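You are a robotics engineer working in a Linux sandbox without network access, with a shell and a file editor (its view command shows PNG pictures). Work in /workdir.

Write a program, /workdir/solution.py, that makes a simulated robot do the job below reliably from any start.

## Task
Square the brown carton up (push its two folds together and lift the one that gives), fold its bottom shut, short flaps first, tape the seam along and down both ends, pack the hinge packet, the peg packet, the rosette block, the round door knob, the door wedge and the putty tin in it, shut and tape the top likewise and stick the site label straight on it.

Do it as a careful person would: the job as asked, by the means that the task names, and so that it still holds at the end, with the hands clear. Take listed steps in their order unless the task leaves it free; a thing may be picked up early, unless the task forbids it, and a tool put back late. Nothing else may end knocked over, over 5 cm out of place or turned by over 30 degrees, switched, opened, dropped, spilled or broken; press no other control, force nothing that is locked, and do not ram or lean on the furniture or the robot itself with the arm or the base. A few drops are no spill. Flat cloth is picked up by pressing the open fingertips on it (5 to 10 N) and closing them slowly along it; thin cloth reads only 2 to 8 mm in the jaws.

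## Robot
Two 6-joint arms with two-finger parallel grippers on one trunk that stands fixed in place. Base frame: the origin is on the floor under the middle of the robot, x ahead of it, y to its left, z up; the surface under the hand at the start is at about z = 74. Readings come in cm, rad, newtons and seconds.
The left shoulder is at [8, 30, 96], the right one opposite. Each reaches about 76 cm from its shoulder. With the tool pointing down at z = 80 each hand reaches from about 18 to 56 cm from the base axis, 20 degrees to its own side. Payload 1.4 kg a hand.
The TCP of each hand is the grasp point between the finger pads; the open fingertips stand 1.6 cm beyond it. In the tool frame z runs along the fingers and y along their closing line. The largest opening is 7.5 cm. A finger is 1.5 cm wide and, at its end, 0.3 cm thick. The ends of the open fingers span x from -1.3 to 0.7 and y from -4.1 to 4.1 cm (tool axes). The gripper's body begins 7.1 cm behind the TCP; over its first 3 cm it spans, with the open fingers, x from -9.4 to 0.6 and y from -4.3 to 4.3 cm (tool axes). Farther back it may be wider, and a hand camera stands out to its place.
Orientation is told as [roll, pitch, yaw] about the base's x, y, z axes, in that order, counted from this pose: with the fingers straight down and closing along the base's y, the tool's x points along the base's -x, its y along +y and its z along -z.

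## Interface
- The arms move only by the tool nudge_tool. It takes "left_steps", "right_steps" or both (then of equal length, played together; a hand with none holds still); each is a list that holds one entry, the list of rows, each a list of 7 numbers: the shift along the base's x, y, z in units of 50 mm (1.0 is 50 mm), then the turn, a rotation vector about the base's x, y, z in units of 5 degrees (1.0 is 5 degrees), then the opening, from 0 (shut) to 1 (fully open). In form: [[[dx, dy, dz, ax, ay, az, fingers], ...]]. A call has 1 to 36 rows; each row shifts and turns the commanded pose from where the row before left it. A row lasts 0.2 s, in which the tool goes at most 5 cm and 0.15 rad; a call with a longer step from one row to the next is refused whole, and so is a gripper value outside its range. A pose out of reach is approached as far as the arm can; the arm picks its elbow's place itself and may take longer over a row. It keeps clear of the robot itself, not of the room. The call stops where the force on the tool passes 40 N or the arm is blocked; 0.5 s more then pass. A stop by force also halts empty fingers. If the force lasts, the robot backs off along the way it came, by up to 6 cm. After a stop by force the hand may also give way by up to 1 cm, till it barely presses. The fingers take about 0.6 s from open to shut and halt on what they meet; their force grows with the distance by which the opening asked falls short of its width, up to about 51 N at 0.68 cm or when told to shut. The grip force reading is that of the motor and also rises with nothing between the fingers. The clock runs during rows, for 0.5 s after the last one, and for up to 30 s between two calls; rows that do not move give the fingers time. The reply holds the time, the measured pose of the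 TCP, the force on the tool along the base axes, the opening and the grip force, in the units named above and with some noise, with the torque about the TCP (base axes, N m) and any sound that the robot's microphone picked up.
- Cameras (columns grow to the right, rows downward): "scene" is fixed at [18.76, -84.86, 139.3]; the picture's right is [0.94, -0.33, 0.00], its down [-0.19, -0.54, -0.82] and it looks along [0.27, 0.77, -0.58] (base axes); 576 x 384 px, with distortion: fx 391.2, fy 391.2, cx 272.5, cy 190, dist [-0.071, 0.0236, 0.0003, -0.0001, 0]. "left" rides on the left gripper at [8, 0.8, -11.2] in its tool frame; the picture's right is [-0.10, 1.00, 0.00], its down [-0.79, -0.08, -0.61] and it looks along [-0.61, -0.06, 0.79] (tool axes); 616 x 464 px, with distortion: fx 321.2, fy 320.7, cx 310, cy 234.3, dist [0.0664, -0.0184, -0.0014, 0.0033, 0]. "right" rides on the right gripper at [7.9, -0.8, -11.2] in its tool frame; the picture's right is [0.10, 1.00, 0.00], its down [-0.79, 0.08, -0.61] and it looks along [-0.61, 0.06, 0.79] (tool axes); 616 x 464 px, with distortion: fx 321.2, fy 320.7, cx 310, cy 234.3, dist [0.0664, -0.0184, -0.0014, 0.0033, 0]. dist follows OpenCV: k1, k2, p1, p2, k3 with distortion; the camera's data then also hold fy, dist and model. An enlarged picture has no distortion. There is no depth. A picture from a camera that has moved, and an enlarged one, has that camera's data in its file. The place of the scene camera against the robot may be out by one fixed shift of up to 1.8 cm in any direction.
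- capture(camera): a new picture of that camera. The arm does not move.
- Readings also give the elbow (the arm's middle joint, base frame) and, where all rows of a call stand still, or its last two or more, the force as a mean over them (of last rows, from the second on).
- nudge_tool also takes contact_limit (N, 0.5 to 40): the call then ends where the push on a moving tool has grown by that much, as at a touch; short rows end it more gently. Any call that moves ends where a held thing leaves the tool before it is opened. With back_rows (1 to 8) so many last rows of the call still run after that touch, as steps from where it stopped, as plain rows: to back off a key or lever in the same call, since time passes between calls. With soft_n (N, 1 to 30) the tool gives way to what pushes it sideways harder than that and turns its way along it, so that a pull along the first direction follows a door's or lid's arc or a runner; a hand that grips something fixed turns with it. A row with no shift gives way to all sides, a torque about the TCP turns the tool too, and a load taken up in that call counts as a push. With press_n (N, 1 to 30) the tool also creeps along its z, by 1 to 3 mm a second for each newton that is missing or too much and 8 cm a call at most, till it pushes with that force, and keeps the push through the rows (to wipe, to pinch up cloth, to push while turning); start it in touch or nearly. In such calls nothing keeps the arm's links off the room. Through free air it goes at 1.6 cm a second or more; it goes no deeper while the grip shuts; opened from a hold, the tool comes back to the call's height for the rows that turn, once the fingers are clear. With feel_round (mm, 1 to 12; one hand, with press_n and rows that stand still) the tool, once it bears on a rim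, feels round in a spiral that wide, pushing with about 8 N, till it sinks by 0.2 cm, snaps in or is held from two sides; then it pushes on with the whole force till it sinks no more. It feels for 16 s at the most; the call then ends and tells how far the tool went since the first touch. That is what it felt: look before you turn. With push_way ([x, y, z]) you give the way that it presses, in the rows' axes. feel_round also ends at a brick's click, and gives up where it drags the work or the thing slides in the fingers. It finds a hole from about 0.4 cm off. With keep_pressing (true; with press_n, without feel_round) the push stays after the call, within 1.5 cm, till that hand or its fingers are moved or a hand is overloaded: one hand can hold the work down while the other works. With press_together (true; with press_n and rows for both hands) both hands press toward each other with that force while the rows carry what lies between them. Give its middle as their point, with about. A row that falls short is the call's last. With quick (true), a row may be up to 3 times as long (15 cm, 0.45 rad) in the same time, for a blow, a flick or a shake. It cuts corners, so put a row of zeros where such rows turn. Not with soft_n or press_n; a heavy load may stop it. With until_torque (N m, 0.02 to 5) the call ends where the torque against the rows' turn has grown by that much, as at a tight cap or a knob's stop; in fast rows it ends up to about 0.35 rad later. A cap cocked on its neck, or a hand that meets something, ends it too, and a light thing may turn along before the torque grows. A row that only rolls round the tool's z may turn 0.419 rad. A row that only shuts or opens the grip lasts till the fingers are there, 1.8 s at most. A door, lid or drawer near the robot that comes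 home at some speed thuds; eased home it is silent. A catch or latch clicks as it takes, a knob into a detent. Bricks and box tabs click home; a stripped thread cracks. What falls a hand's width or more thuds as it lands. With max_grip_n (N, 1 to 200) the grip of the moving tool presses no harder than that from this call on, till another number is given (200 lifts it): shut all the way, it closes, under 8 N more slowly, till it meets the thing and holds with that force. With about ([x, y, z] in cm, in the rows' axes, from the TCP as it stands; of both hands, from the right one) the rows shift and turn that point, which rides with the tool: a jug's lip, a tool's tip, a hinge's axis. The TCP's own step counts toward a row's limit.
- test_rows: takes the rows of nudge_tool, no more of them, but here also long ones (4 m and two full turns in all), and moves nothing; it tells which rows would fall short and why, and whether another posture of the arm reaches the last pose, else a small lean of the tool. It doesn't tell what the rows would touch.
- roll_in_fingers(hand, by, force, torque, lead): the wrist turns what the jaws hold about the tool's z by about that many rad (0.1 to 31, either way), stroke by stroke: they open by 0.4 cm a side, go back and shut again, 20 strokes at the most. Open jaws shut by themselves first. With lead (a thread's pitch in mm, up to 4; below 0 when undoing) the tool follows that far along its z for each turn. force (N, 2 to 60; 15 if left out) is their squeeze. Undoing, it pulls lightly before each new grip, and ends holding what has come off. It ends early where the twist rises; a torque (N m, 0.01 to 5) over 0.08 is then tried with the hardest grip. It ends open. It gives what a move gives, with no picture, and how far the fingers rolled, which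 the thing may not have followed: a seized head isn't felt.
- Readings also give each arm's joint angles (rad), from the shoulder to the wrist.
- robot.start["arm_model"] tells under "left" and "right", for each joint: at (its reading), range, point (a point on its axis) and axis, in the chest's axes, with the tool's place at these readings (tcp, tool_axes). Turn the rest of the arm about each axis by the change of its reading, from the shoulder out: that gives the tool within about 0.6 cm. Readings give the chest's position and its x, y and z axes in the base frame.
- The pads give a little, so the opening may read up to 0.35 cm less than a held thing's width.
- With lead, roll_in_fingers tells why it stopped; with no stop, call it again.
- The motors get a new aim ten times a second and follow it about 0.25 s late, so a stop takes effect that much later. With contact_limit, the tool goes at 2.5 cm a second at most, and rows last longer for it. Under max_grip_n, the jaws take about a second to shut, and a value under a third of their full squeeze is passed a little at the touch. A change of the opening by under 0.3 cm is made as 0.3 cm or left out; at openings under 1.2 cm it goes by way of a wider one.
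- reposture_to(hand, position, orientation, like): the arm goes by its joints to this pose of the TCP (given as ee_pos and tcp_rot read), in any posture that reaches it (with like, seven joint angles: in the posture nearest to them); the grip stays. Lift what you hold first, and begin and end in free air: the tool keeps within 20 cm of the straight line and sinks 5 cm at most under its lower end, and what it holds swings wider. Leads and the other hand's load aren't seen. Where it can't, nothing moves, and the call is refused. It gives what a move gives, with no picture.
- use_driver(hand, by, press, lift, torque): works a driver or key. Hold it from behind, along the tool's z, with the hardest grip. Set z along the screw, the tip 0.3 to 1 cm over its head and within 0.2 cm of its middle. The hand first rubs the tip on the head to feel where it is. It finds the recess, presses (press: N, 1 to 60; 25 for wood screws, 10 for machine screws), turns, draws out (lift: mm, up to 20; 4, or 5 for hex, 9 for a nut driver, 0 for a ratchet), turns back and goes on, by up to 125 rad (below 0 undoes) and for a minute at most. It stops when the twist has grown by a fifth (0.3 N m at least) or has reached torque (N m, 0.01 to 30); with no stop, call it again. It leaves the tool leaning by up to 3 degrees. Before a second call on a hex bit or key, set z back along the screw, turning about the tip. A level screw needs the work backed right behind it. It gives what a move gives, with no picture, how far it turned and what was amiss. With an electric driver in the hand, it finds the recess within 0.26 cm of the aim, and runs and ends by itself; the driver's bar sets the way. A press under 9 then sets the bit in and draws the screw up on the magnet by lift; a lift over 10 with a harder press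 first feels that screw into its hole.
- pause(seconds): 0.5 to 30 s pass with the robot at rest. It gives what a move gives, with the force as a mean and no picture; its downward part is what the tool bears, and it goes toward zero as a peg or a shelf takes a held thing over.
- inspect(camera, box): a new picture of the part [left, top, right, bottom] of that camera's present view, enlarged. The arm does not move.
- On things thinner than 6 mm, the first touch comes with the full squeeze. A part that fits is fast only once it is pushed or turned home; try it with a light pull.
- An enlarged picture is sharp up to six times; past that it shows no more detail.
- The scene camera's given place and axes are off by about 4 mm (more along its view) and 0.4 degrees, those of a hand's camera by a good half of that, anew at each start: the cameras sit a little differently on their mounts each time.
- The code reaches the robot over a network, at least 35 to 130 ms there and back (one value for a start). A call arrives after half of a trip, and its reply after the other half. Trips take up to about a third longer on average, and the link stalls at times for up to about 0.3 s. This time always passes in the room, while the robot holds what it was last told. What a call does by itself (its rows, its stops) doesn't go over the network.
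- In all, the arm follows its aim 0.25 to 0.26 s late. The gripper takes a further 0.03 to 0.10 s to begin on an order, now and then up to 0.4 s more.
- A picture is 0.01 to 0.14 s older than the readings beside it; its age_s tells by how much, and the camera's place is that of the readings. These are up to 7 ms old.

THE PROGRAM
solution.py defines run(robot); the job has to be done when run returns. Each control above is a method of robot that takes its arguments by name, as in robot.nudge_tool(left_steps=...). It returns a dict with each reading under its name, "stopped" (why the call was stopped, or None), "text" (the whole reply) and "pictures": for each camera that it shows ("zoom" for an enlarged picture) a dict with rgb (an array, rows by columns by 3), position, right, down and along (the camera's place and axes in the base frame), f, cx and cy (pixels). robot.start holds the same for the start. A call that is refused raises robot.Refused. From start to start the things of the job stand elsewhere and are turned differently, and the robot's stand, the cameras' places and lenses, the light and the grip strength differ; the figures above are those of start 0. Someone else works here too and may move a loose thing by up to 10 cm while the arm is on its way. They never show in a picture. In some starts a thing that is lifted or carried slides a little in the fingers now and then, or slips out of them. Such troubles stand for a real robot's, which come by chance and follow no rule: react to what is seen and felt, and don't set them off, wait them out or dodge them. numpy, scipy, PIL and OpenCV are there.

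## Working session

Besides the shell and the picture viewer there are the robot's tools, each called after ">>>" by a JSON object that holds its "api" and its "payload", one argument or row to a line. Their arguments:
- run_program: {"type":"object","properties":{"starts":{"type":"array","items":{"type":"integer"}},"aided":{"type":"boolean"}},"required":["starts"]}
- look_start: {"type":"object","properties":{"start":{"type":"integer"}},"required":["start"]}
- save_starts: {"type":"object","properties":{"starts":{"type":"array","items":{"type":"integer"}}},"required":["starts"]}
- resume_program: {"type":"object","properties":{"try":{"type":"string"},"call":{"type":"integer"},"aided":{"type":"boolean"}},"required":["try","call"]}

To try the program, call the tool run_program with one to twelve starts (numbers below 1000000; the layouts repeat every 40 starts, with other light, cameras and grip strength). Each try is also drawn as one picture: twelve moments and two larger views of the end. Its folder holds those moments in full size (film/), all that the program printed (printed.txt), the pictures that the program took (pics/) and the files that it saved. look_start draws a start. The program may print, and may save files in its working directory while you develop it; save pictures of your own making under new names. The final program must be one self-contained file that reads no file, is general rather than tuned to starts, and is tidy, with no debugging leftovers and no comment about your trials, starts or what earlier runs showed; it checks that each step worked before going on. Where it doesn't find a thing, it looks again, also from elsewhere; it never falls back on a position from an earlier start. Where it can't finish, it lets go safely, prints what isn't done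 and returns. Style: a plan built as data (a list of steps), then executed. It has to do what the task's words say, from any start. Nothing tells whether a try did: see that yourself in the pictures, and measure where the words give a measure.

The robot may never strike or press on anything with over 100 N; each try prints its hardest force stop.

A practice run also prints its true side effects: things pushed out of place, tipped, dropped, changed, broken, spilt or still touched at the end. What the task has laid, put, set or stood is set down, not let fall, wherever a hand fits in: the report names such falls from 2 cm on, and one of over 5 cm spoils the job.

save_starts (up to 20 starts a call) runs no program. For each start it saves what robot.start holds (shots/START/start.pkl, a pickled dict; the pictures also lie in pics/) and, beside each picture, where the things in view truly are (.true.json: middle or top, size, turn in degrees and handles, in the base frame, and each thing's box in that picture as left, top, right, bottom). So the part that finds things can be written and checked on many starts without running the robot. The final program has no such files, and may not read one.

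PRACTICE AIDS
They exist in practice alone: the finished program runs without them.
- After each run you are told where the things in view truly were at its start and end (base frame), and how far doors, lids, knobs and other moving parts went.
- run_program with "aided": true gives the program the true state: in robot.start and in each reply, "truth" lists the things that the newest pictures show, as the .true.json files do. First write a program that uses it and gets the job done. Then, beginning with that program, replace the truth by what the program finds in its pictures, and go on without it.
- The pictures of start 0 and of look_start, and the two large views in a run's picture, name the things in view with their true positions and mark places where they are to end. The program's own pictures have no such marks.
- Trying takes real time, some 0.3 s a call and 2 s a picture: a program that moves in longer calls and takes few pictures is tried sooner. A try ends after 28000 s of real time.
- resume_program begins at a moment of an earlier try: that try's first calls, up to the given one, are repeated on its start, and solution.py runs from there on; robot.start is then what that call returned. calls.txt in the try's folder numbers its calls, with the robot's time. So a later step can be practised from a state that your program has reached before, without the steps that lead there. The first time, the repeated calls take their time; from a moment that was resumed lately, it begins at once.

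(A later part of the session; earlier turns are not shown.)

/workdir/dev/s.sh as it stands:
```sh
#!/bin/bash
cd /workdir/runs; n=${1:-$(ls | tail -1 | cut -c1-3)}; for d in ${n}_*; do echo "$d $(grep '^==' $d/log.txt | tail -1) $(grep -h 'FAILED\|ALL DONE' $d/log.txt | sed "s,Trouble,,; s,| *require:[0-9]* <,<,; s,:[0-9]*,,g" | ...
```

>>> {"api": "run_program", "payload": {
  "starts": [241,260,283,287,291,295,299,303],
  "aided": true
}}

```text
start 241: the program ran to its end; ended at 1602 s after 789 calls; force stops 0; side effects: none; picture: runs/131_start241/film.png
truly, at the start (base frame, cm): brown carton middle [51.4, 7.6, 74.2], turned -82.0 degrees; hinge packet middle [55.8, 35.2, 75.4], turned 174.0 degrees; brown carton inside top [47.0, 6.9, 82.8], turned -82.0 degrees; peg packet middle [41.7, 29.3, 75.7], turned 12.0 degrees; rosette block middle [58.8, 25.9, 75.2], turned -161.0 degrees; round door knob middle [71.4, 27.9, 75.9], turned -109.0 degrees; door wedge middle [66.3, 39.4, 75.5], turned -24.0 degrees; putty tin middle [47.2, 49.9, 75.7], turned 116.0 degrees; site label middle [51.7, -48.6, 81.5], turned -111.0 degrees; brown carton back bottom flap middle [44.5, -10.6, 75.2], turned to 0.0 degrees (shut 90.0, open 0.0); brown carton front bottom flap middle [42.1, 6.3, 74.2], turned to 0.0 degrees (shut 90.0, open 0.0); brown carton right bottom flap middle [45.4, -14.0, 74.5], turned to -0.0 degrees (shut 90.0, open 0.0); brown carton left bottom flap middle [42.0, 9.8, 74.9], turned to 0.0 degrees (shut 90.0, open 0.0); brown carton back wall middle [53.8, -9.3, 75.2], turned to 178.0 degrees (shut 90.0, open 0.0); brown carton left wall middle [50.9, 11.0, 74.9], turned to 2.0 degrees (shut 90.0, open 0.0); brown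 carton back top flap middle [63.1, -8.0, 75.2], turned to 0.0 degrees (shut 90.0, open 0.0)
truly, at the end (base frame, cm): brown carton middle [54.3, -6.5, 79.2], turned -95.0 degrees; site label middle [41.2, -5.4, 84.5], turned -1.0 degrees; brown carton right wall middle [44.7, -18.2, 79.2], turned to 88.8 degrees (shut 90.0, open 0.0); brown carton right top flap middle [44.9, -13.9, 83.7], turned to 92.9 degrees (shut 90.0, open 0.0); label feeder middle [54.2, -49.5, 77.7], turned -111.0 degrees; blue tape gun middle [53.6, -30.1, 76.9], turned -2.0 degrees; brown carton back top flap middle [41.3, -5.8, 84.3], turned to 90.1 degrees (shut 90.0, open 0.0); brown carton back wall middle [37.0, -5.5, 79.2], turned to 91.2 degrees (shut 90.0, open 0.0); brown carton left wall middle [46.6, 6.1, 79.2], turned to 88.8 degrees (shut 90.0, open 0.0)
truly, parts that move: brown carton back bottom flap turns from 90 (shut) to 0 (open) degrees: 0 at the start, -1.9 to 90.4 on the way, 90 at the end; brown carton front bottom flap turns from 90 (shut) to 0 (open) degrees: 0 at the start, -1.2 to 90.5 on the way, 90 at the end; brown carton right bottom flap turns from 90 (shut) to 0 (open) degrees: -0 at the start, -0.3 to 163.9 on the way, 89.7 at the end; brown carton left bottom flap turns from 90 (shut) to 0 (open) degrees: 0 at the start, 0 to 164.1 on the way, 89.7 at the end; brown carton back wall turns from 90 (shut) to 0 (open) degrees: 178 at the start, 45 to 178 on the way, 91.2 at the end; brown carton left wall turns from 90 (shut) to 0 (open) degrees: 2 at the start, 2 to 130.9 on the way, 88.8 at the end; brown carton back top flap turns from 90 (shut) to 0 (open) degrees: 0 at the start, -0.9 to 90.4 on the way, 90.1 at the end; brown carton left top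 flap turns from 90 (shut) to 0 (open) degrees: 0 at the start, 0 to 140.7 on the way, 89.9 at the end

start 260: the program ran to its end; ended at 1613 s after 770 calls; force stops 0; side effects: none; picture: runs/131_start260/film.png
truly, at the start (base frame, cm): brown carton middle [37.2, 19.0, 74.2], turned -79.0 degrees; hinge packet middle [45.7, 47.6, 75.4], turned -4.0 degrees; brown carton inside top [32.8, 18.2, 82.8], turned -79.0 degrees; peg packet middle [47.4, 38.0, 75.7], turned -167.0 degrees; rosette block middle [57.5, 17.5, 75.2], turned -86.0 degrees; round door knob middle [36.4, 40.3, 75.9], turned 135.0 degrees; door wedge middle [60.1, 30.5, 75.5], turned 167.0 degrees; putty tin middle [33.9, 58.3, 75.7], turned 105.0 degrees; site label middle [34.5, -38.2, 81.5], turned -69.0 degrees; brown carton back bottom flap middle [31.1, 0.6, 75.2], turned to 0.0 degrees (shut 90.0, open 0.0); brown carton right bottom flap middle [32.2, -2.8, 74.5], turned to -0.0 degrees (shut 90.0, open 0.0); brown carton front bottom flap middle [28.0, 17.3, 74.2], turned to 0.0 degrees (shut 90.0, open 0.0); brown carton back wall middle [40.3, 2.3, 75.2], turned to 178.0 degrees (shut 90.0, open 0.0); brown carton left bottom flap middle [27.7, 20.8, 74.9], turned to 0.0 degrees (shut 90.0, open 0.0); brown carton left wall middle [36.6, 22.5, 74.9], turned to 2.0 degrees (shut 90.0, open 0.0); brown carton right wall middle [41.0, -1.1, 74.5], turned to 2.0 degrees (shut 90.0, open 0.0)
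truly, at the end (base frame, cm): brown carton middle [49.8, 4.7, 79.2], turned -89.0 degrees; site label middle [37.1, 4.4, 84.5], turned 1.0 degrees; label feeder middle [36.9, -37.2, 77.7], turned -69.0 degrees; brown carton back top flap middle [36.8, 4.2, 84.3], turned to 90.2 degrees (shut 90.0, open 0.0); brown carton right wall middle [41.3, -7.8, 79.2], turned to 88.9 degrees (shut 90.0, open 0.0); brown carton back wall middle [32.5, 4.2, 79.2], turned to 91.1 degrees (shut 90.0, open 0.0); brown carton right top flap middle [41.2, -3.5, 83.7], turned to 93.3 degrees (shut 90.0, open 0.0); brown carton front top flap middle [45.5, 4.6, 84.3], turned to 90.1 degrees (shut 90.0, open 0.0); blue tape gun middle [51.9, -16.6, 76.9], turned -1.0 degrees
truly, parts that move: brown carton back bottom flap turns from 90 (shut) to 0 (open) degrees: 0 at the start, -2.4 to 90.5 on the way, 90 at the end; brown carton right bottom flap turns from 90 (shut) to 0 (open) degrees: -0 at the start, -1.4 to 165.4 on the way, 89.7 at the end; brown carton front bottom flap turns from 90 (shut) to 0 (open) degrees: 0 at the start, -0.5 to 90.5 on the way, 90 at the end; brown carton back wall turns from 90 (shut) to 0 (open) degrees: 178 at the start, 45 to 178 on the way, 91.1 at the end; brown carton left bottom flap turns from 90 (shut) to 0 (open) degrees: 0 at the start, 0 to 163.1 on the way, 89.7 at the end; brown carton left wall turns from 90 (shut) to 0 (open) degrees: 2 at the start, 2 to 130.5 on the way, 88.9 at the end; brown carton right wall turns from 90 (shut) to 0 (open) degrees: 2 at the start, 2 to 135 on the way, 88.9 at the end; brown carton left top flap turns from 90 (shut) to 0 (open) degrees: 0 at the start, -0.7 to 140.7 on the way, 89.9 at the end

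start 283: the program ran to its end; ended at 1664 s after 810 calls; force stops 0; side effects: none; picture: runs/131_start283/film.png
truly, at the start (base frame, cm): brown carton middle [43.7, 10.9, 74.2], turned -99.0 degrees; hinge packet middle [35.0, 32.9, 75.4], turned -49.0 degrees; brown carton inside top [39.3, 11.5, 82.8], turned -99.0 degrees; peg packet middle [36.1, 46.1, 75.7], turned -89.0 degrees; rosette block middle [62.4, 5.4, 75.2], turned 104.0 degrees; round door knob middle [47.7, 39.6, 75.9], turned -5.0 degrees; door wedge middle [51.0, 47.3, 75.5], turned -172.0 degrees; putty tin middle [62.9, 42.1, 75.7], turned -56.0 degrees; site label middle [32.2, -43.7, 81.5], turned -105.0 degrees; brown carton back bottom flap middle [31.9, -4.5, 75.2], turned to 0.0 degrees (shut 90.0, open 0.0); brown carton left bottom flap middle [35.4, 15.7, 74.9], turned to 0.0 degrees (shut 90.0, open 0.0); brown carton back wall middle [41.2, -5.9, 75.2], turned to 178.0 degrees (shut 90.0, open 0.0); brown carton front bottom flap middle [34.4, 12.3, 74.2], turned to 0.0 degrees (shut 90.0, open 0.0); brown carton left wall middle [44.3, 14.3, 74.9], turned to 2.0 degrees (shut 90.0, open 0.0); brown carton back top flap middle [50.4, -7.3, 75.2], turned to 0.0 degrees (shut 90.0, open 0.0); brown carton left top flap middle [53.1, 13.0, 74.9], turned to 0.0 degrees (shut 90.0, open 0.0)
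truly, at the end (base frame, cm): brown carton middle [49.2, -5.7, 79.2], turned -93.0 degrees; site label middle [36.3, -4.7, 84.5], turned -2.0 degrees; label feeder middle [34.6, -44.4, 77.7], turned -105.0 degrees; brown carton right wall middle [39.8, -17.5, 79.2], turned to 88.8 degrees (shut 90.0, open 0.0); brown carton right top flap middle [40.0, -13.2, 83.7], turned to 93.2 degrees (shut 90.0, open 0.0); brown carton back top flap middle [36.1, -5.3, 84.3], turned to 90.2 degrees (shut 90.0, open 0.0); brown carton left wall middle [41.2, 6.8, 79.2], turned to 88.8 degrees (shut 90.0, open 0.0); brown carton back wall middle [31.8, -5.0, 79.2], turned to 91.2 degrees (shut 90.0, open 0.0); brown carton left top flap middle [41.1, 2.5, 83.9], turned to 89.9 degrees (shut 90.0, open 0.0); brown carton front top flap middle [44.9, -5.5, 84.3], turned to 90.1 degrees (shut 90.0, open 0.0)
truly, parts that move: brown carton back bottom flap turns from 90 (shut) to 0 (open) degrees: 0 at the start, -1.4 to 90.5 on the way, 90 at the end; brown carton left bottom flap turns from 90 (shut) to 0 (open) degrees: 0 at the start, -0.4 to 163.1 on the way, 89.7 at the end; brown carton back wall turns from 90 (shut) to 0 (open) degrees: 178 at the start, 45 to 178 on the way, 91.2 at the end; brown carton front bottom flap turns from 90 (shut) to 0 (open) degrees: 0 at the start, -0.4 to 90.5 on the way, 90 at the end; brown carton left wall turns from 90 (shut) to 0 (open) degrees: 2 at the start, 2 to 135 on the way, 88.8 at the end; brown carton back top flap turns from 90 (shut) to 0 (open) degrees: 0 at the start, -1 to 90.4 on the way, 90.2 at the end; brown carton left top flap turns from 90 (shut) to 0 (open) degrees: 0 at the start, -1 to 140.7 on the way, 89.9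 at the end; brown carton front top flap turns from 90 (shut) to 0 (open) degrees: 0 at the start, -0.8 to 90.4 on the way, 90.1 at the end

start 287: the program ran to its end; ended at 1638 s after 815 calls; force stops 1, the hardest at 40 N; side effects: none; picture: runs/131_start287/film.png
truly, at the start (base frame, cm): brown carton middle [38.5, 24.0, 74.2], turned -90.0 degrees; hinge packet middle [50.3, 41.2, 75.4], turned 5.0 degrees; brown carton inside top [34.0, 24.0, 82.8], turned -90.0 degrees; peg packet middle [27.4, 49.8, 75.7], turned -84.0 degrees; rosette block middle [57.2, 30.5, 75.2], turned 14.0 degrees; round door knob middle [58.5, 55.0, 75.9], turned -109.0 degrees; door wedge middle [28.2, 61.7, 75.5], turned 146.0 degrees; putty tin middle [37.0, 43.8, 75.7], turned 153.0 degrees; site label middle [37.0, -30.0, 81.5], turned -90.0 degrees; brown carton back bottom flap middle [29.1, 7.0, 75.2], turned to 0.0 degrees (shut 90.0, open 0.0); brown carton back wall middle [38.5, 7.0, 75.2], turned to 178.0 degrees (shut 90.0, open 0.0); brown carton left bottom flap middle [29.5, 27.5, 74.9], turned to 0.0 degrees (shut 90.0, open 0.0); blue tape gun middle [40.9, -15.3, 76.9], turned 5.0 degrees; brown carton left wall middle [38.5, 27.5, 74.9], turned to 2.0 degrees (shut 90.0, open 0.0); brown carton back top flap middle [47.9, 7.0, 75.2], turned to 0.0 degrees (shut 90.0, open 0.0); brown carton front bottom flap middle [29.1, 24.0, 74.2], turned to 0.0 degrees (shut 90.0, open 0.0)
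truly, at the end (base frame, cm): brown carton middle [49.6, 8.1, 79.2], turned -92.0 degrees; site label middle [36.4, 8.1, 84.5], turned 3.0 degrees; label feeder middle [39.6, -30.0, 77.7], turned -90.0 degrees; brown carton left wall middle [41.3, 20.3, 79.2], turned to 88.6 degrees (shut 90.0, open 0.0); brown carton back top flap middle [36.5, 8.1, 84.3], turned to 90.3 degrees (shut 90.0, open 0.0); blue tape gun middle [41.4, -14.6, 76.9], turned 5.0 degrees; brown carton back wall middle [32.2, 8.2, 79.2], turned to 91.4 degrees (shut 90.0, open 0.0); brown carton front top flap middle [45.3, 8.2, 84.3], turned to 90.1 degrees (shut 90.0, open 0.0); brown carton right wall middle [40.5, -4.0, 79.2], turned to 88.6 degrees (shut 90.0, open 0.0)
truly, parts that move: brown carton back bottom flap turns from 90 (shut) to 0 (open) degrees: 0 at the start, -2.5 to 90.5 on the way, 90 at the end; brown carton back wall turns from 90 (shut) to 0 (open) degrees: 178 at the start, 45 to 178 on the way, 91.4 at the end; brown carton left bottom flap turns from 90 (shut) to 0 (open) degrees: 0 at the start, -0.8 to 162.8 on the way, 89.7 at the end; brown carton left wall turns from 90 (shut) to 0 (open) degrees: 2 at the start, 2 to 132.1 on the way, 88.6 at the end; brown carton back top flap turns from 90 (shut) to 0 (open) degrees: 0 at the start, -1 to 90.3 on the way, 90.3 at the end; brown carton front bottom flap turns from 90 (shut) to 0 (open) degrees: 0 at the start, -0.1 to 90.4 on the way, 90 at the end; brown carton left top flap turns from 90 (shut) to 0 (open) degrees: 0 at the start, -0.3 to 140.7 on the way, 90 at the end; brown carton front top flap turns from 90 (shut) to 0 (open) degrees: 0 at the start, -1.5 to 90.3 on the way, 90.1 at the end
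Trying again to stick the label on: a move was stopped.

start 291: the program ran to its end; ended at 527 s after 246 calls; force stops 0; side effects: none; picture: runs/131_start291/film.png
truly, at the start (base frame, cm): brown carton middle [51.2, 20.5, 74.2], turned -100.0 degrees; hinge packet middle [40.1, 39.3, 75.4], turned 23.0 degrees; brown carton inside top [46.8, 21.3, 82.8], turned -100.0 degrees; peg packet middle [43.7, 54.0, 75.7], turned 103.0 degrees; rosette block middle [52.8, 38.5, 75.2], turned 99.0 degrees; round door knob middle [51.9, 47.8, 75.9], turned 76.0 degrees; door wedge middle [66.9, 41.5, 75.5], turned 0.0 degrees; putty tin middle [67.4, 51.9, 75.7], turned 117.0 degrees; site label middle [36.6, -39.1, 81.5], turned -82.0 degrees; brown carton back bottom flap middle [39.0, 5.3, 75.2], turned to 0.0 degrees (shut 90.0, open 0.0); brown carton right bottom flap middle [38.8, 1.8, 74.5], turned to -0.0 degrees (shut 90.0, open 0.0); brown carton back wall middle [48.3, 3.8, 75.2], turned to 178.0 degrees (shut 90.0, open 0.0); brown carton left bottom flap middle [42.9, 25.5, 74.9], turned to 0.0 degrees (shut 90.0, open 0.0); brown carton front bottom flap middle [41.9, 22.1, 74.2], turned to 0.0 degrees (shut 90.0, open 0.0); brown carton left wall middle [51.8, 24.0, 74.9], turned to 2.0 degrees (shut 90.0, open 0.0); brown carton back top flap middle [57.5, 2.2, 75.2], turned to 0.0 degrees (shut 90.0, open 0.0)
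truly, at the end (base frame, cm): brown carton middle [34.4, 0.5, 87.6], turned -91.0 degrees; hinge packet middle [40.1, 39.3, 75.4], turned 23.0 degrees; peg packet middle [43.7, 54.0, 75.7], turned 103.0 degrees; rosette block middle [52.8, 38.5, 75.2], turned 99.0 degrees; round door knob middle [51.9, 47.8, 75.9], turned 76.0 degrees; door wedge middle [66.9, 41.5, 75.5], turned 0.0 degrees; putty tin middle [67.4, 51.9, 75.7], turned 117.0 degrees; site label middle [36.6, -39.1, 81.5], turned -82.0 degrees; brown carton left bottom flap middle [43.1, 7.8, 92.0], turned to 94.8 degrees (shut 90.0, open 0.0); brown carton front bottom flap middle [37.9, 0.4, 95.3], turned to 53.5 degrees (shut 90.0, open 0.0); brown carton right bottom flap middle [43.0, -7.9, 91.9], turned to 95.9 degrees (shut 90.0, open 0.0); brown carton left wall middle [43.4, 12.1, 87.6], turned to 87.7 degrees (shut 90.0, open 0.0); brown carton right wall middle [42.8, -12.2, 87.6], turned to 87.7 degrees (shut 90.0, open 0.0); brown carton back bottom flap middle [48.8, -0.5, 95.9], turned to 42.8 degrees (shut 90.0, open 0.0); brown carton left top flap middle [43.4, 12.1, 78.7], turned to 0.0 degrees (shut 90.0, open 0.0); brown carton right top flap middle [42.7, -12.2, 78.7], turned to -0.0 degrees (shut 90.0, open 0.0)
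truly, parts that move: brown carton back bottom flap turns from 90 (shut) to 0 (open) degrees: 0 at the start, -1.8 to 90.4 on the way, 42.8 at the end; brown carton right bottom flap turns from 90 (shut) to 0 (open) degrees: -0 at the start, -0.8 to 165.1 on the way, 95.9 at the end; brown carton back wall turns from 90 (shut) to 0 (open) degrees: 178 at the start, 45 to 178 on the way, 92.3 at the end; brown carton left bottom flap turns from 90 (shut) to 0 (open) degrees: 0 at the start, -0.4 to 162.7 on the way, 94.8 at the end; brown carton front bottom flap turns from 90 (shut) to 0 (open) degrees: 0 at the start, -0.1 to 90.4 on the way, 53.5 at the end; brown carton left wall turns from 90 (shut) to 0 (open) degrees: 2 at the start, 2 to 131.6 on the way, 87.7 at the end; brown carton back top flap turns from 90 (shut) to 0 (open) degrees: 0 at the start, 0 to 1.3 on the way, 1.2 at the end; brown carton front top flap turns from 90 (shut) to 0 (open) degrees: 0 at the start, -0.1 to 0.4 on the way, 0.3 at the end
Trying again to fold the bottom shut and tape its seam: the gun has slipped from the fingers.
Trying again to fold the bottom shut and tape its seam: a flap is not in the fingers.
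Trying again to fold the bottom shut and tape its seam: the left hand cannot reach [38. 15. 98.].

start 295: the program ran to its end; ended at 1687 s after 797 calls; force stops 0; side effects: site knob on the floor; picture: runs/131_start295/film.png
truly, at the start (base frame, cm): brown carton middle [40.6, 14.6, 74.2], turned -69.0 degrees; hinge packet middle [32.9, 39.8, 75.4], turned 148.0 degrees; brown carton inside top [36.4, 12.9, 82.8], turned -69.0 degrees; peg packet middle [43.1, 53.9, 75.7], turned -153.0 degrees; rosette block middle [45.3, 43.4, 75.2], turned 112.0 degrees; round door knob middle [55.0, 43.0, 75.9], turned -123.0 degrees; door wedge middle [52.0, 33.8, 75.5], turned -19.0 degrees; putty tin middle [56.2, 55.2, 75.7], turned -83.0 degrees; brown carton front bottom flap middle [31.9, 11.1, 74.2], turned to 0.0 degrees (shut 90.0, open 0.0); brown carton left bottom flap middle [30.9, 14.6, 74.9], turned to 0.0 degrees (shut 90.0, open 0.0); brown carton back bottom flap middle [38.0, -4.7, 75.2], turned to 0.0 degrees (shut 90.0, open 0.0); brown carton left wall middle [39.3, 17.8, 74.9], turned to 2.0 degrees (shut 90.0, open 0.0); brown carton back wall middle [46.8, -1.3, 75.2], turned to 178.0 degrees (shut 90.0, open 0.0); brown carton left top flap middle [47.7, 21.1, 74.9], turned to 0.0 degrees (shut 90.0, open 0.0); brown carton front top flap middle [49.3, 18.0, 74.2], turned to 0.0 degrees (shut 90.0, open 0.0); brown carton back top flap middle [55.5, 2.1, 75.2], turned to 0.0 degrees (shut 90.0, open 0.0)
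truly, at the end (base frame, cm): brown carton middle [31.0, -1.5, 79.2], turned 87.0 degrees; hinge packet middle [36.4, -0.9, 76.0], turned 86.0 degrees; brown carton inside top [39.6, -2.0, 74.8], turned 87.0 degrees; peg packet middle [42.7, -1.5, 76.2], turned 90.0 degrees; rosette block middle [36.1, -9.3, 76.0], turned -3.0 degrees; door wedge middle [43.1, -9.6, 76.2], turned -91.0 degrees; putty tin middle [56.2, 55.2, 75.7], turned -83.0 degrees; site label middle [47.7, -38.8, 81.5], turned -84.0 degrees; brown carton right top flap middle [40.3, 10.5, 88.2], turned to -0.0 degrees (shut 90.0, open 0.0); brown carton front top flap middle [31.0, -1.5, 88.6], turned to 1.1 degrees (shut 90.0, open 0.0); brown carton back top flap middle [48.3, -1.9, 88.6], turned to 0.6 degrees (shut 90.0, open 0.0); blue tape gun middle [27.4, -49.3, 76.9], turned 12.0 degrees; brown carton right wall middle [40.3, 10.5, 79.2], turned to 87.9 degrees (shut 90.0, open 0.0); brown carton left top flap middle [39.0, -13.9, 88.2], turned to -0.4 degrees (shut 90.0, open 0.0); brown carton back wall middle [48.3, -1.9, 79.2], turned to 92.1 degrees (shut 90.0, open 0.0); brown carton right bottom flap middle [40.2, 6.1, 74.6], turned to 89.9 degrees (shut 90.0, open 0.0)
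truly, parts that move: brown carton front bottom flap turns from 90 (shut) to 0 (open) degrees: 0 at the start, -1.4 to 90.4 on the way, 90.1 at the end; brown carton left bottom flap turns from 90 (shut) to 0 (open) degrees: 0 at the start, -0.6 to 162.5 on the way, 89.9 at the end; brown carton back bottom flap turns from 90 (shut) to 0 (open) degrees: 0 at the start, -2.3 to 90.5 on the way, 90.1 at the end; brown carton left wall turns from 90 (shut) to 0 (open) degrees: 2 at the start, 2 to 131.5 on the way, 87.9 at the end; brown carton back wall turns from 90 (shut) to 0 (open) degrees: 178 at the start, 45 to 178 on the way, 92.1 at the end; brown carton left top flap turns from 90 (shut) to 0 (open) degrees: 0 at the start, -0.4 to 0 on the way, -0.4 at the end; brown carton front top flap turns from 90 (shut) to 0 (open) degrees: 0 at the start, 0 to 2 on the way, 1.1 at the end; brown carton back top flap turns from 90 (shut) to 0 (open) degrees: 0 at the start, -1 to 2.9 on the way, 0.6 at the end
Trying again to pack thing 5 of 6: the round door knob has slipped from the fingers.
Trying again to pack thing 5 of 6: the round door knob is not found.
Trying again to pack thing 5 of 6: the round door knob is not found.

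start 299: the program ran to its end; ended at 1552 s after 762 calls; force stops 0; side effects: none; picture: runs/131_start299/film.png
truly, at the start (base frame, cm): brown carton middle [41.4, 22.9, 74.2], turned -74.0 degrees; hinge packet middle [36.8, 40.8, 75.4], turned -164.0 degrees; brown carton inside top [37.1, 21.7, 82.8], turned -74.0 degrees; peg packet middle [38.4, 51.5, 75.7], turned 54.0 degrees; rosette block middle [51.0, 45.3, 75.2], turned -136.0 degrees; round door knob middle [60.5, 46.0, 75.9], turned 173.0 degrees; door wedge middle [72.9, 43.6, 75.5], turned 34.0 degrees; putty tin middle [48.1, 59.6, 75.7], turned 142.0 degrees; site label middle [38.0, -38.6, 81.5], turned -76.0 degrees; brown carton back bottom flap middle [36.9, 4.0, 75.2], turned to 0.0 degrees (shut 90.0, open 0.0); brown carton back wall middle [45.9, 6.5, 75.2], turned to 178.0 degrees (shut 90.0, open 0.0); brown carton front bottom flap middle [32.3, 20.4, 74.2], turned to 0.0 degrees (shut 90.0, open 0.0); brown carton left bottom flap middle [31.8, 23.9, 74.9], turned to 0.0 degrees (shut 90.0, open 0.0); blue tape gun middle [44.1, -18.5, 76.9], turned 7.0 degrees; brown carton left wall middle [40.4, 26.3, 74.9], turned to 2.0 degrees (shut 90.0, open 0.0); brown carton back top flap middle [55.0, 9.1, 75.2], turned to 0.0 degrees (shut 90.0, open 0.0)
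truly, at the end (base frame, cm): brown carton middle [51.0, 5.1, 79.2], turned -85.0 degrees; site label middle [37.9, 4.3, 84.5], turned 7.0 degrees; label feeder middle [40.5, -38.0, 77.7], turned -76.0 degrees; brown carton left wall middle [41.4, 16.5, 79.2], turned to 89.3 degrees (shut 90.0, open 0.0); brown carton left top flap middle [41.8, 12.2, 83.9], turned to 89.9 degrees (shut 90.0, open 0.0); blue tape gun middle [45.2, -18.0, 76.9], turned 7.0 degrees; brown carton right wall middle [43.3, -7.8, 79.2], turned to 89.3 degrees (shut 90.0, open 0.0); brown carton back top flap middle [38.0, 3.9, 84.3], turned to 90.1 degrees (shut 90.0, open 0.0); brown carton right top flap middle [42.9, -3.5, 83.7], turned to 93.3 degrees (shut 90.0, open 0.0); brown carton back wall middle [33.7, 3.5, 79.2], turned to 90.7 degrees (shut 90.0, open 0.0); brown carton front top flap middle [46.7, 4.8, 84.3], turned to 90.1 degrees (shut 90.0, open 0.0)
truly, parts that move: brown carton back bottom flap turns from 90 (shut) to 0 (open) degrees: 0 at the start, -2.4 to 90.7 on the way, 90 at the end; brown carton back wall turns from 90 (shut) to 0 (open) degrees: 178 at the start, 45 to 178 on the way, 90.7 at the end; brown carton front bottom flap turns from 90 (shut) to 0 (open) degrees: 0 at the start, -0.3 to 90.7 on the way, 90 at the end; brown carton left bottom flap turns from 90 (shut) to 0 (open) degrees: 0 at the start, 0 to 163.6 on the way, 89.7 at the end; brown carton left wall turns from 90 (shut) to 0 (open) degrees: 2 at the start, 2 to 130.9 on the way, 89.3 at the end; brown carton back top flap turns from 90 (shut) to 0 (open) degrees: 0 at the start, -0.8 to 90.4 on the way, 90.1 at the end; brown carton left top flap turns from 90 (shut) to 0 (open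) degrees: 0 at the start, 0 to 140.7 on the way, 89.9 at the end; brown carton front top flap turns from 90 (shut) to 0 (open) degrees: 0 at the start, -1.2 to 90.3 on the way, 90.1 at the end

start 303: the program ran to its end; ended at 1146 s after 582 calls; force stops 0; side effects: none; picture: runs/131_start303/film.png
truly, at the start (base frame, cm): brown carton middle [57.1, 21.6, 74.2], turned -110.0 degrees; hinge packet middle [65.7, 46.1, 75.4], turned -168.0 degrees; brown carton inside top [52.9, 23.1, 82.8], turned -110.0 degrees; peg packet middle [39.5, 50.9, 75.7], turned -14.0 degrees; rosette block middle [54.8, 48.5, 75.2], turned 81.0 degrees; round door knob middle [52.9, 58.5, 75.9], turned -48.0 degrees; door wedge middle [37.2, 24.5, 75.5], turned 31.0 degrees; putty tin middle [35.5, 59.9, 75.7], turned -159.0 degrees; site label middle [52.7, -34.6, 81.5], turned -69.0 degrees; brown carton right bottom flap middle [41.8, 5.3, 74.5], turned to -0.0 degrees (shut 90.0, open 0.0); brown carton back bottom flap middle [42.6, 8.7, 75.2], turned to 0.0 degrees (shut 90.0, open 0.0); brown carton left bottom flap middle [49.8, 27.9, 74.9], turned to 0.0 degrees (shut 90.0, open 0.0); brown carton back wall middle [51.4, 5.6, 75.2], turned to 178.0 degrees (shut 90.0, open 0.0); brown carton front bottom flap middle [48.3, 24.7, 74.2], turned to 0.0 degrees (shut 90.0, open 0.0); brown carton left wall middle [58.3, 24.9, 74.9], turned to 2.0 degrees (shut 90.0, open 0.0); brown carton back top flap middle [60.3, 2.4, 75.2], turned to 0.0 degrees (shut 90.0, open 0.0)
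truly, at the end (base frame, cm): brown carton middle [31.1, 0.7, 79.2], turned 91.0 degrees; hinge packet middle [65.7, 46.1, 75.4], turned -168.0 degrees; brown carton inside top [39.8, 0.9, 74.8], turned 91.0 degrees; peg packet middle [39.5, 50.9, 75.7], turned -14.0 degrees; rosette block middle [56.2, 54.0, 75.2], turned 120.0 degrees; round door knob middle [52.9, 58.5, 75.9], turned -48.0 degrees; door wedge middle [35.9, 38.6, 75.5], turned 16.0 degrees; putty tin middle [35.5, 59.9, 75.7], turned -159.0 degrees; site label middle [52.7, -34.6, 81.5], turned -69.0 degrees; brown carton left top flap middle [40.0, -11.0, 88.2], turned to 0.0 degrees (shut 90.0, open 0.0); brown carton front top flap middle [31.2, 0.7, 88.6], turned to 1.1 degrees (shut 90.0, open 0.0); brown carton right wall middle [39.6, 13.3, 79.2], turned to 88.2 degrees (shut 90.0, open 0.0); brown carton right top flap middle [39.6, 13.3, 88.2], turned to -0.0 degrees (shut 90.0, open 0.0); brown carton left wall middle [40.0, -11.1, 79.2], turned to 88.2 degrees (shut 90.0, open 0.0); brown carton right bottom flap middle [39.8, 9.0, 74.7], turned to 92.4 degrees (shut 90.0, open 0.0); brown carton back top flap middle [48.4, 1.5, 88.6], turned to 1.3 degrees (shut 90.0, open 0.0)
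truly, parts that move: brown carton right bottom flap turns from 90 (shut) to 0 (open) degrees: -0 at the start, -0 to 165.5 on the way, 92.4 at the end; brown carton back bottom flap turns from 90 (shut) to 0 (open) degrees: 0 at the start, -2.2 to 90.5 on the way, 90.3 at the end; brown carton left bottom flap turns from 90 (shut) to 0 (open) degrees: 0 at the start, -0.6 to 162.7 on the way, 91.3 at the end; brown carton back wall turns from 90 (shut) to 0 (open) degrees: 178 at the start, 45 to 178 on the way, 91.8 at the end; brown carton front bottom flap turns from 90 (shut) to 0 (open) degrees: 0 at the start, -0.1 to 90.5 on the way, 90.3 at the end; brown carton left wall turns from 90 (shut) to 0 (open) degrees: 2 at the start, 2 to 131.6 on the way, 88.2 at the end; brown carton back top flap turns from 90 (shut) to 0 (open) degrees: 0 at the start, -1 to 2.3 on the way, 1.3 at the end; brown carton right wall turns from 90 (shut) to 0 (open) degrees: 2 at the start, 2 to 135 on the way, 88.2 at the end
Trying again to pack thing 1 of 6: the fingers have come down on the door wedge.
Trying again to pack thing 1 of 6: the rosette block is not rightly in the fingers.
Trying again to pack thing 1 of 6: the door wedge is not rightly in the fingers.
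```

```bash
cd /workdir; dev/s.sh 131 | cut -c1-200; for f in runs/131_start*/log.txt; do echo $f; grep -a -B1 "empty feeder" $f | cut -c1-90; grep -a "<before>" $f | cut -c1-60; grep -a '!!' $f | grep -av "heard: rip\|heard: snap" | cut -c1-140;  done
```

```text
131_start241 == 64 let_go t=1602.3 call=789 cpu=0 mb=560 ALL DONE
131_start260 == 64 let_go t=1613.2 call=770 cpu=0 mb=475 ALL DONE
131_start283 == 64 let_go t=1664.0 call=810 cpu=0 mb=535 ALL DONE
131_start287 == 64 let_go t=1637.8 call=815 cpu=0 mb=502 FAILED in 60 take_label t=1480 call=718 ('a move was stopped')  | send < send < move < go < take_label
ALL DONE
131_start291 == -1 recover t=524.6 call=243 cpu=3 mb=507 FAILED in 12 fetch_gun t=367 call=169 ('the gun has slipped from the fingers')  | lose < send < send < move < go < take_gun < fetch_gun
FAILED in 9 fold_long_flaps t=491 call=226 ('a flap is not in the fingers')  < pinch < fold_long_flaps
FAILED in 9 fold_long_flaps t=508 call=234 ('the left hand cannot reach [38. 15. 98.]')  < solve < solve < move < travel < fold_long_flaps
FAILED in 9 fold_long_flaps t=525 call=243 ('the left hand cannot reach [38. 15. 98.]')  < solve < solve < move < travel < fold_long_flaps
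131_start295 == 35 check_packed t=919.2 call=433 cpu=0 mb=493 FAILED in 36 pack_one t=955 call=452 ('the round door knob has slipped from the fingers')  | lose < send < send < move < travel < approach
FAILED in -1 recover t=1187 call=567 ('the round door knob is not found')  < recover
FAILED in -1 recover t=1425 call=681 ('the round door knob is not found')  < recover
FAILED in -1 recover t=1675 call=795 ('the round door knob is not found')  < recover
131_start299 == 64 let_go t=1551.6 call=762 cpu=0 mb=521 ALL DONE
131_start303 == -1 recover t=1084.6 call=540 cpu=31 mb=534 FAILED in 28 pack_one t=746 call=349 ('the fingers have come down on the door wedge')  < take < put_in < pack_one
FAILED in 28 pack_one t=812 call=391 ('the rosette block is not rightly in the fingers')  | lift < take < put_in < pack_one
FAILED in 28 pack_one t=969 call=486 ('the door wedge is not rightly in the fingers')  | lift < take < put_in < pack_one
FAILED in 28 pack_one t=1146 call=581 ('the door wedge is not rightly in the fingers')  | lift < take < put_in < pack_one
runs/131_start241/log.txt
   seen feeder [ 45.2 -62. ] 1 m=-0.09[ 0.13  0.95 62.54] | err [  3.8 -58.4] -89
   empty feeder taken for full: False
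   <before> t=1479 tips [ 46.6 -45.5  81.6] op 3.17 [ 52.8 -
runs/131_start260/log.txt
   seen feeder [ 33.2 -56.5] 90 m=0.08[ 0.31  0.93 61.76] | err [ -3.7 -62.1] -1
   empty feeder taken for full: True
   <before> t=1494 tips [ 29.4 -40.8  81.5] op 3.77 [ 34.7 -
runs/131_start283/log.txt
   seen feeder [ 19.5 -40. ] -17 m=-0.25[ 0.    0.65 16.23] | err [-17.  -36.8] -106
   empty feeder taken for full: False
   <before> t=1545 tips [ 28.3 -42.1  81.4] op 5.09 [ 33.5 -
runs/131_start287/log.txt
   seen feeder [ 48.2 -41.2] 14 m=-0.18[ 0.09  0.43 40.99] | err [ 11.8 -49.6] -78
   empty feeder taken for full: False
   <before> t=1476 tips [ 30.6 -30.6  81.2] op 4.08 [ 36.3 -
   <before> t=1518 tips [ 31.2 -31.1  82. ] op 4.1 [ 36.4 -3
   !! t=1480 stopped in row 5 (right hand): the force on the tool passed its limit at 40 N (the readings are from after the stop); the comma
runs/131_start291/log.txt
   !! t=367 stopped in row 6 (right hand): the held thing left the tool; the commanded pose is now the measured one || stopped in row 6 (rig
runs/131_start295/log.txt
   !! t=955 heard: thud, thud, thud | stopped in row 22 (left hand): the held thing left the tool; the commanded pose is now the measured on
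runs/131_start299/log.txt
   seen feeder [ 33.4 -57.4] 89 m=0.05[ 0.26  0.86 65.33] | err [ -2.8 -62.4] -8
   empty feeder taken for full: True
   <before> t=1434 tips [ 30.3 -40.   81.3] op 3.78 [ 36.2 -
runs/131_start303/log.txt
   !! t=732 left hand out of reach, approached as far as the arm can: row 2 (row 2: the arm would meet the robot's body; short by 1.6 cm and
   !! t=733 left hand out of reach, approached as far as the arm can: row 1 (row 1: the arm would meet the robot's body; short by 1.4 cm and
   !! t=734 left hand out of reach, approached as far as the arm can: row 1 (row 1: the arm would meet the robot's body; short by 0.7 cm and
   !! t=734 left hand out of reach, approached as far as the arm can: row 1 (row 1: the arm would meet the robot's body; short by 1.3 cm and
   !! t=735 left hand out of reach, approached as far as the arm can: row 1 (row 1: the arm would meet the robot's body; short by 0.6 cm and
   !! t=736 left hand out of reach, approached as far as the arm can: row 1 (row 1: the arm would meet the robot's body; short by 1.5 cm and
   !! t=737 left hand out of reach, approached as far as the arm can: row 1 (row 1: the arm would meet the robot's body; short by 2.4 cm and
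   !! t=738 left hand out of reach, approached as far as the arm can: row 1 (row 1: the arm would meet the robot's body; short by 3.3 cm and
   !! t=738 left hand out of reach, approached as far as the arm can: row 1 (row 1: the arm would meet the robot's body; short by 2.6 cm and
   !! t=739 left hand out of reach, approached as far as the arm can: row 1 (row 1: the arm would meet the robot's body; short by 3.1 cm and
   !! t=740 left hand out of reach, approached as far as the arm can: row 1 (row 1: the arm would meet the robot's body; short by 3.0 cm and
   !! t=741 left hand out of reach, approached as far as the arm can: row 1 (row 1: the arm would meet the robot's body; short by 3.4 cm and
   !! t=742 left hand out of reach, approached as far as the arm can: row 1 (row 1: the arm would meet the robot's body; short by 2.9 cm and
   !! t=742 left hand out of reach, approached as far as the arm can: row 1 (row 1: the arm would meet the robot's body; short by 3.0 cm and
   !! t=743 left hand out of reach, approached as far as the arm can: row 1 (row 1: the arm would meet the robot's body; short by 3.0 cm and
   !! t=744 left hand out of reach, approached as far as the arm can: row 1 (row 1: the arm would meet the robot's body; short by 3.0 cm and
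   !! t=745 left hand out of reach, approached as far as the arm can: row 1 (row 1: the arm would meet the robot's body; short by 3.0 cm and
   !! t=746 left hand out of reach, approached as far as the arm can: row 1 (row 1: the arm would meet the robot's body; short by 3.0 cm and
   !! t=749 left hand out of reach, approached as far as the arm can: row 1 (row 1: the arm would meet the robot's body; short by 2.7 cm and
   !! t=750 left hand out of reach, approached as far as the arm can: row 1 (row 1: the arm would meet the robot's body; short by 3.0 cm and
   !! t=751 left hand out of reach, approached as far as the arm can: row 1 (row 1: the arm would meet the robot's body; short by 2.9 cm and
   !! t=752 left hand out of reach, approached as far as the arm can: row 1 (row 1: the arm would meet the robot's body; short by 3.0 cm and
   !! t=752 left hand out of reach, approached as far as the arm can: row 1 (row 1: the arm would meet the robot's body; short by 1.4 cm and
   !! t=753 left hand out of reach, approached as far as the arm can: row 1 (row 1: the arm would meet the robot's body; short by 2.7 cm and
   !! t=754 left hand out of reach, approached as far as the arm can: row 1 (row 1: the arm would meet the robot's body; short by 2.6 cm and
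```

```bash
cd /workdir; sed -n '/== 8 fold_short/,$p' runs/131_start291/log.txt | cut -c1-230; sed -n '/^def set_straight/,$p;' src/e_carton.py | head -5; cat src/e_carton.py | sed -n '185,330p'
```

```text
== 8 fold_short_flaps t=310.7 call=140 cpu=3 mb=507
   <pinch> t=320 xy=[38.6 -1.1] yaw=1 skew=-2 up=[95 97  0  0] lo=[0 0 0 0] op 0.27 0.27
   <48> t=323 xy=[40.6 -4.7] yaw=-1 skew=-1 up=[95 97 46 47] lo=[0 0 0 0] op 0.27 0.27
   <near> t=324 xy=[40.7 -4.7] yaw=-1 skew=-1 up=[95 97 58 48] lo=[0 0 0 0] op 0.27 0.27
   <trap> t=326 xy=[40.5 -4.8] yaw=-1 skew=-1 up=[95 97 59 56] lo=[0 0 0 0] op 0.27 0.34
   <out> t=328 xy=[40.1 -4.7] yaw=-1 skew=-1 up=[95 97 59 56] lo=[0 0 0 0] op 0.92 0.34
   <straddle> t=333 xy=[39.8 -4.6] yaw=-0 skew=-1 up=[95 97 60 56] lo=[0 0 0 0] op 7.51 0.34
   height [0.07 6.19 2.61] 0.34
   <right out> t=336 xy=[39.3 -5.3] yaw=-2 skew=-2 up=[95 96 77 65] lo=[0 0 0 0] op 7.51 0.88
   seen xy=[39.6 -5.3] yaw=-3 skew=-2 up=[90 90 90 90] m=0.10[ 0.47  0.92 71.14] | err [ 0.1 -0.1] -0 sk 0 fl [-5 -6  0  0] lo [0 0 0 0]
== 9 fold_long_flaps t=343.4 call=156 cpu=2 mb=507
   seen gun [ 54.8 -43.7] 48 m=0.09[ 0.45  0.83 65.94] | err [0.1 0.1] 2
   seen gun [ 55.  -43.7] 47 m=0.05[ 0.33  0.62 40.61] | err [0.2 0. ] 2
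   <taken> t=364  centre err [-0.2  0.   0. ] rot [-0.  0.  0.]
   !! t=367 stopped in row 6 (right hand): the held thing left the tool; the commanded pose is now the measured one || stopped in row 6 (right hand): the held thing left the tool; the commanded pose is now the measured one
FAILED in 12 fetch_gun t=367 call=169 Trouble('the gun has slipped from the fingers')  | lose:323 < send:303 < send:2625 < move:348 < go:386 < take_gun:1753 < fetch_gun:1799
[fail] t=367 l p=[40.6  1.8 94.1] dp=[0. 0. 0.] dR=[0. 0. 0.] P=[0. 0. 0.] op=5.34 q=[ 31  23  91  42  56 -49] lag=[0 0 0 0 0 0]
[fail] t=367 r p=[ 52.5 -49.7  87.5] dp=[0. 0. 0.] dR=[0. 0. 0.] P=[0. 0. 0.] op=0.0 q=[-28  53  52  73  88 105] lag=[0 0 0 0 0 0]
   seen gun [ 55.7 -46.7] 50 m=0.08[  0.43   0.77 245.91] | err [0.1 0.1] 2
   seen xy=[40.7  1. ] yaw=1 skew=-2 up=[90 90 52 54] m=0.10[  0.54   0.89 265.94] | err [0.1 0. ] 0 sk 0 fl [-5 -6 -2  1] lo [0 0 0 0]
== -1 recover t=480.2 call=220 cpu=28 mb=507
FAILED in 9 fold_long_flaps t=491 call=226 Trouble('a flap is not in the fingers')  | require:38 < pinch:1444 < fold_long_flaps:1572
[fail] t=491 l p=[36.3 12.  97.8] dp=[ 0.8 -0.2 -0.1] dR=[-0. -1.  0.] P=[-0.3  0.2  0.5] op=0.0 q=[  5  27  94  77  15 -69] lag=[ 0  1  0 -1 -1  1]
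[fail] t=491 r p=[45.7 -8.8 99.1] dp=[0.4 0.1 0.7] dR=[ 0. -1. -1.] P=[-0.7 -0.4 -0. ] op=0.27 q=[ 16   4 122   0  41 -72] lag=[ 0 -1 -1  0  0  1]
   seen xy=[42.5  0.1] yaw=-1 skew=-2 up=[90 90 53 56] m=0.09[  0.38   0.89 298.41] | err [0.1 0.1] -0 sk 1 fl [-5 -6  0 13] lo [0 0 0 0]
== -1 recover t=508.4 call=234 cpu=3 mb=507
FAILED in 9 fold_long_flaps t=508 call=234 Trouble('the left hand cannot reach [38. 15. 98.]')  | require:38 < solve:360 < solve:2634 < move:340 < travel:867 < fold_long_flaps:1569
[fail] t=508 l p=[ 27.1  20.5 109.3] dp=[ 0.3 -0.4  0.7] dR=[-2. -1.  1.] P=[-2.2  2.2  8.5] op=7.48 q=[ 16 -21  98  75  70 -33] lag=[ 0 -1 -1  0 -1  0]
[fail] t=508 r p=[ 26.7 -19.  109.1] dp=[-0.1 -0.   0.4] dR=[ 0. -1. -0.] P=[-4.1 -1.9  8.8] op=7.48 q=[ 21 -21  98  74  73 -29] lag=[ 0  0 -1  1 -1  0]
   seen xy=[42.5  0.1] yaw=-1 skew=-1 up=[90 90 53 55] m=0.09[  0.39   0.86 290.42] | err [0.1 0.1] -0 sk 1 fl [-5 -6  0 12] lo [0 0 0 0]
== -1 recover t=524.6 call=243 cpu=3 mb=507
FAILED in 9 fold_long_flaps t=525 call=243 Trouble('the left hand cannot reach [38. 15. 98.]')  | require:38 < solve:360 < solve:2634 < move:340 < travel:867 < fold_long_flaps:1569
[fail] t=525 l p=[ 29.2  19.5 109.2] dp=[ 0.7 -0.5  0.5] dR=[-2. -1.  1.] P=[-3.   2.6  9.5] op=7.48 q=[ 17 -17  96  73  70 -32] lag=[ 0 -1 -1  1 -1  0]
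[fail] t=525 r p=[ 28.4 -19.9 109.1] dp=[-0.1 -0.1  0.4] dR=[ 0. -1. -0.] P=[-3.8 -1.4  8.3] op=7.48 q=[ 17 -18  96  74  71 -33] lag=[ 1  0 -1  1 -1  0]
GAVE UP fold the bottom shut and tape its seam Trouble('the left hand cannot reach [38. 15. 98.]')
            p = level((start - 1.5 * toward) * (1 - share) + end * share, height)
            return p + 4 * side * F @ Y, frame(F @ vec(cos(bearing), -side * sin(bearing), 0), side * F @ Z)

        side = SIDE[hand]
        at, (p, R) = (start + 4 * side * along, stage(0, 0)[1]), stage(90, -0.3)
        return dict(hover=[(at[0] + 4.8 * toward, at[1])], at=[at, (at[0] + 2 * Z, at[1]), stage(16, 1.2)],
                    swing=[stage(angle, 2.5) for angle in (26, 45, 60, 75, 90)], down=[(p, R)],
                    away=[(p + vec(-0.7, 2 * side, 5), turn(Y, -20) @ R), (p + vec(-10, 16 * side, 7), turn(Y, -25) @ R)])

    def merit(option):
        hand, way = option[0], poses(*option)
        free = min(clearance(bot, hand, pose, 5, blocks_of(bot, 'carton'), -1) for pose in way['hover'] + way['at'])
        return min(0.12, reach(hand, sum(way.values(), []))) + 0.1 * min(0.8, free) - abs(option[1] - 50) / 5000

    hand, bearing = max(((h, bearing) for h in HANDS for bearing in (40, 50, 60)), key=merit)
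    way = poses(hand, bearing)
    note('grip', hand, bearing, merit((hand, bearing)))
    travel(bot, **{hand: (*way['hover'][0], 0.7)})
    bot.go(hand, way['at'][0], step=2)
    spy(bot, 'at')
    bot.go(hand, (*way['at'][1], 0.45), way['at'][2], step=1, rest=1)
    pinch(bot, hand)
    spy(bot, 'pinch')
    bot.arm[hand].hold('carton')
    bot.go(hand, *way['swing'], step=2, rest=2)
    spy(bot, 'hang')
    bot.go(hand, *way['down'], step=0.8, settle=1)
    spy(bot, 'down')
    bot.arm[hand].hold(None)
    bot.go(hand, (None, None, 0.8), rest=3)
    bot.go(hand, *way['away'], step=1.5)
    bot.things['carton'] = box.but(place=place, yaw=0.0, pitch=0.0)
    find(bot, 'carton', 'skew')


def true_up(bot):
    """Pinches both short flaps, racks the walls past square and back, and breaks the creases of these flaps."""
    box, place = bot.things['carton'], bot.known['work place']
    height = box.centre[2] + 10.6

    def grip(hand, place, yaw, skew, up=0.0):
        return level(place + turn(Z, yaw) @ Y * LONG * SIDE[hand], height + up), rpy(0, -33, yaw + skew)

    def bent(hand, roll):
        (p, R), F = grip(hand, place, 0, 0), turn(X, roll)
        crease = level(p, box.centre[2] + WALL - 0.2)
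        return crease + F @ (p - crease), F @ R

    travel(bot, **{h: (*grip(h, box.place, box.yaw, box.skew, 6), 1) for h in HANDS})
    bot.both(lambda h: [grip(h, box.place, box.yaw, box.skew)], step=2.5)
    pinch(bot, *HANDS)
    bot.both(lambda h: [grip(h, place, -15, 45)])
    spy(bot, 'racked')
    bot.both(lambda h: [(*grip(h, place, 0, 0), 0, -2.5 * Z)], settle=0)
    for side in (1, -1):
        bot.both(lambda h: [bent(h, side * angle * (1 if SIDE[h] == side else 0.7)) for angle in (14, 28, 40, 20, 0)], step=1.5)
        spy(bot, 'creased')
    bot.both(lambda h: [(None, None, 0.6, NONE)], rest=2)
    bot.both(lambda h: [grip(h, place, 0, 0, 6)])
    bot.things['carton'] = box.but(place=place, yaw=0.0, skew=0.0, upper=(15, 15, 0, 0))
    require(abs(find(bot, 'carton', 'skew').skew) < 9, 'the carton is not square')


def fold_short_flaps(bot, depth, hold):
    """Folds both short flaps at once, far enough past shut that they spring back to lie level."""
    box = bot.things['carton']

    def stage(hand, angle, push=0.0, away=0.0):
        out = box.axes[:, 1] * SIDE[hand]
        R = end_on(out, np.interp(angle, [0, 90, 130, 160], [50, 45, 35, 12]))
        face = out * cos(angle) + Z * sin(angle)
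        p = box.centre + out * (LONG + 0.15 + away) + Z * (WALL - 0.2) + 6.2 * (Z * cos(angle) - out * sin(angle))
        return tip(p, R), R, 1, -push * face

    travel(bot, **{h: stage(h, 0, away=3)[:3] for h in HANDS})
    bot.both(lambda h: [stage(h, angle, 5.5 * min(1, angle / 45)) for angle in np.linspace(10, depth, 10)], step=1.5)
    bot.wait(hold)
    spy(bot, 'over')
    bot.both(lambda h: [stage(h, angle) for angle in (130, 110, 90, 70, 45)], step=1.5)
    leaning = box.upper[2:] * bot.known.pop('jammed', False)
    bot.things['carton'] = box.but(upper=(88, 88, *leaning))
    require(min(find(bot, 'carton', 'skew', 'short flaps').upper[:2]) > 60, 'the short flaps have sprung back')
    bot.things['carton'], bot.known['taped'] = bot.things['carton'].but(upper=(90, 90, *leaning)), False


def fold_long_flaps(bot):
    """Bends both long flaps by their ends. The right fingers come to lie on the near flap, which frees the left hand
    to straddle the seam and hold both flaps shut."""
    box = bot.things['carton']
    goal = box.but(place=taping_place(bot), yaw=0.0, skew=0.0, upper=[90] * 4)
    shift = goal.place + 1.2 * X - box.place

    def stage(hand, angle, opening, push=0.0, share=1.0, back=0.0, up=0.0, roll=None, tilt=0.0):
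        F = turn(Z, box.yaw + (goal.yaw - box.yaw) * share)
        out, side = F @ Y * SIDE[hand], -F @ X * SIDE[hand]
        lean, end, radius = {'left': (72, 9.8, 5.6), 'right': (60, 8.5, 6.0)}[hand]
        face = side * cos(angle) + Z * sin(angle)
        R = turn(np.cross(side, Z), angle if roll is None else roll) @ end_on(out, lean + tilt)
        R = turn(Z, SIDE[hand] * max(0, -SIDE[hand] * heading(F @ X) - 3)) @ R
        p = box.centre + shift * share + Z * (WALL + 0.15) + side * SHORT + out * (end + back)
        p = p + (radius + up) * (Z * cos(angle) - side * sin(angle)) + CARD / 2 * face
        return tip(p, R), R, opening / 7.5, -push * face

    def straddle(angle, push=0.0, up=0.0):
        half, R = np.interp(angle, [66, 90], [3.75, 2.7]), turn(Y, np.interp(angle, [62, 80], [-7, 0])) @ end_on(Y, 40)
        p = goal.centre + vec(0, 6, WALL + CARD + (SHORT + 0.1 - half) * cos(angle) / sin(angle) + up)
        return tip(p, R), R, half / 3.75, -push * Z

    start = dict(zip(HANDS, np.clip(box.upper[2:], 0, 38)))
    travel(bot, **{h: stage(h, angle, 6, share=0, back=4, up=2 - angle / 19, roll=max(angle, 15 * (h == 'right')))[:3]
                   for h, angle in start.items()})
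    bot.both(lambda h: [stage(h, start[h], 6, share=0)], settle=1)
    pinch(bot, *HANDS)
    bot.things['carton'] = goal.but(upper=(90, 90, 45, 45))
    spy(bot, 'pinch')
    bot.both(lambda h: [stage(h, max(angle, start[h]), 0, push, share) for angle, push, share in
                        ((0, 0, 0.4), (12, 4, 0.5), (24, 6, 0.6), (36, 6, 0.8), (48, 5, 1))], step=1.5)
    spy(bot, '48')
    if max(bot.left.opening, bot.right.opening) > 0.75:
        bot.things['carton'], bot.known['jammed'] = goal.but(upper=(82, 82, 12, 12)), True
        raise Trouble('a short flap stands in the way of the long ones')
    bot.go('left', stage('left', 58, 0, 7, roll=56), stage('left', 68, 0, 8, roll=58), step=1.5)
    spy(bot, 'near')
    bot.go('right', stage('right', 56, 0, 7), stage('right', 63, 0, 10), step=1.5)
    spy(bot, 'trap')
    bot.move([stage('left', 63, 1.0, roll=56), stage('left', 63, 1.0, back=3, roll=50, tilt=2)], [stage('right', 63, 0, 13)], step=1.2)
    spy(bot, 'out')
    bot.go('left', stage('left', 35, 3, back=3, up=4, roll=15, tilt=-15), straddle(60, up=4.8), step=3)
    bot.go('left', straddle(60, up=1.2), straddle(62, 6), straddle(66, 15), step=1)
    spy(bot, 'straddle'); note('   height', bot.left.tips() - goal.centre - (WALL + CARD) * Z, bot.right.opening)
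    require(bot.left.tips()[2] > goal.centre[2] + WALL + CARD + 0.2, 'the fingers have missed a long flap')
    bot.go('right', stage('right', 63, 0.9, 2), stage('right', 63, 0.9, back=4.5), stage('right', 50, 0.9, back=6, up=3, tilt=-8), step=1.5)
    spy(bot, 'right out')
    bot.go('left', straddle(73, 15), straddle(81, 16), straddle(90, 19), step=1)
    bot.things['carton'] = goal
    looks = (watch(bot, 'carton', ['right'], aside) for aside in (0, 25, -25))
    require(any(refit(bot, 'carton', views, ['skew'], least=0.05) for views in looks), 'the long flaps are not shut')
```

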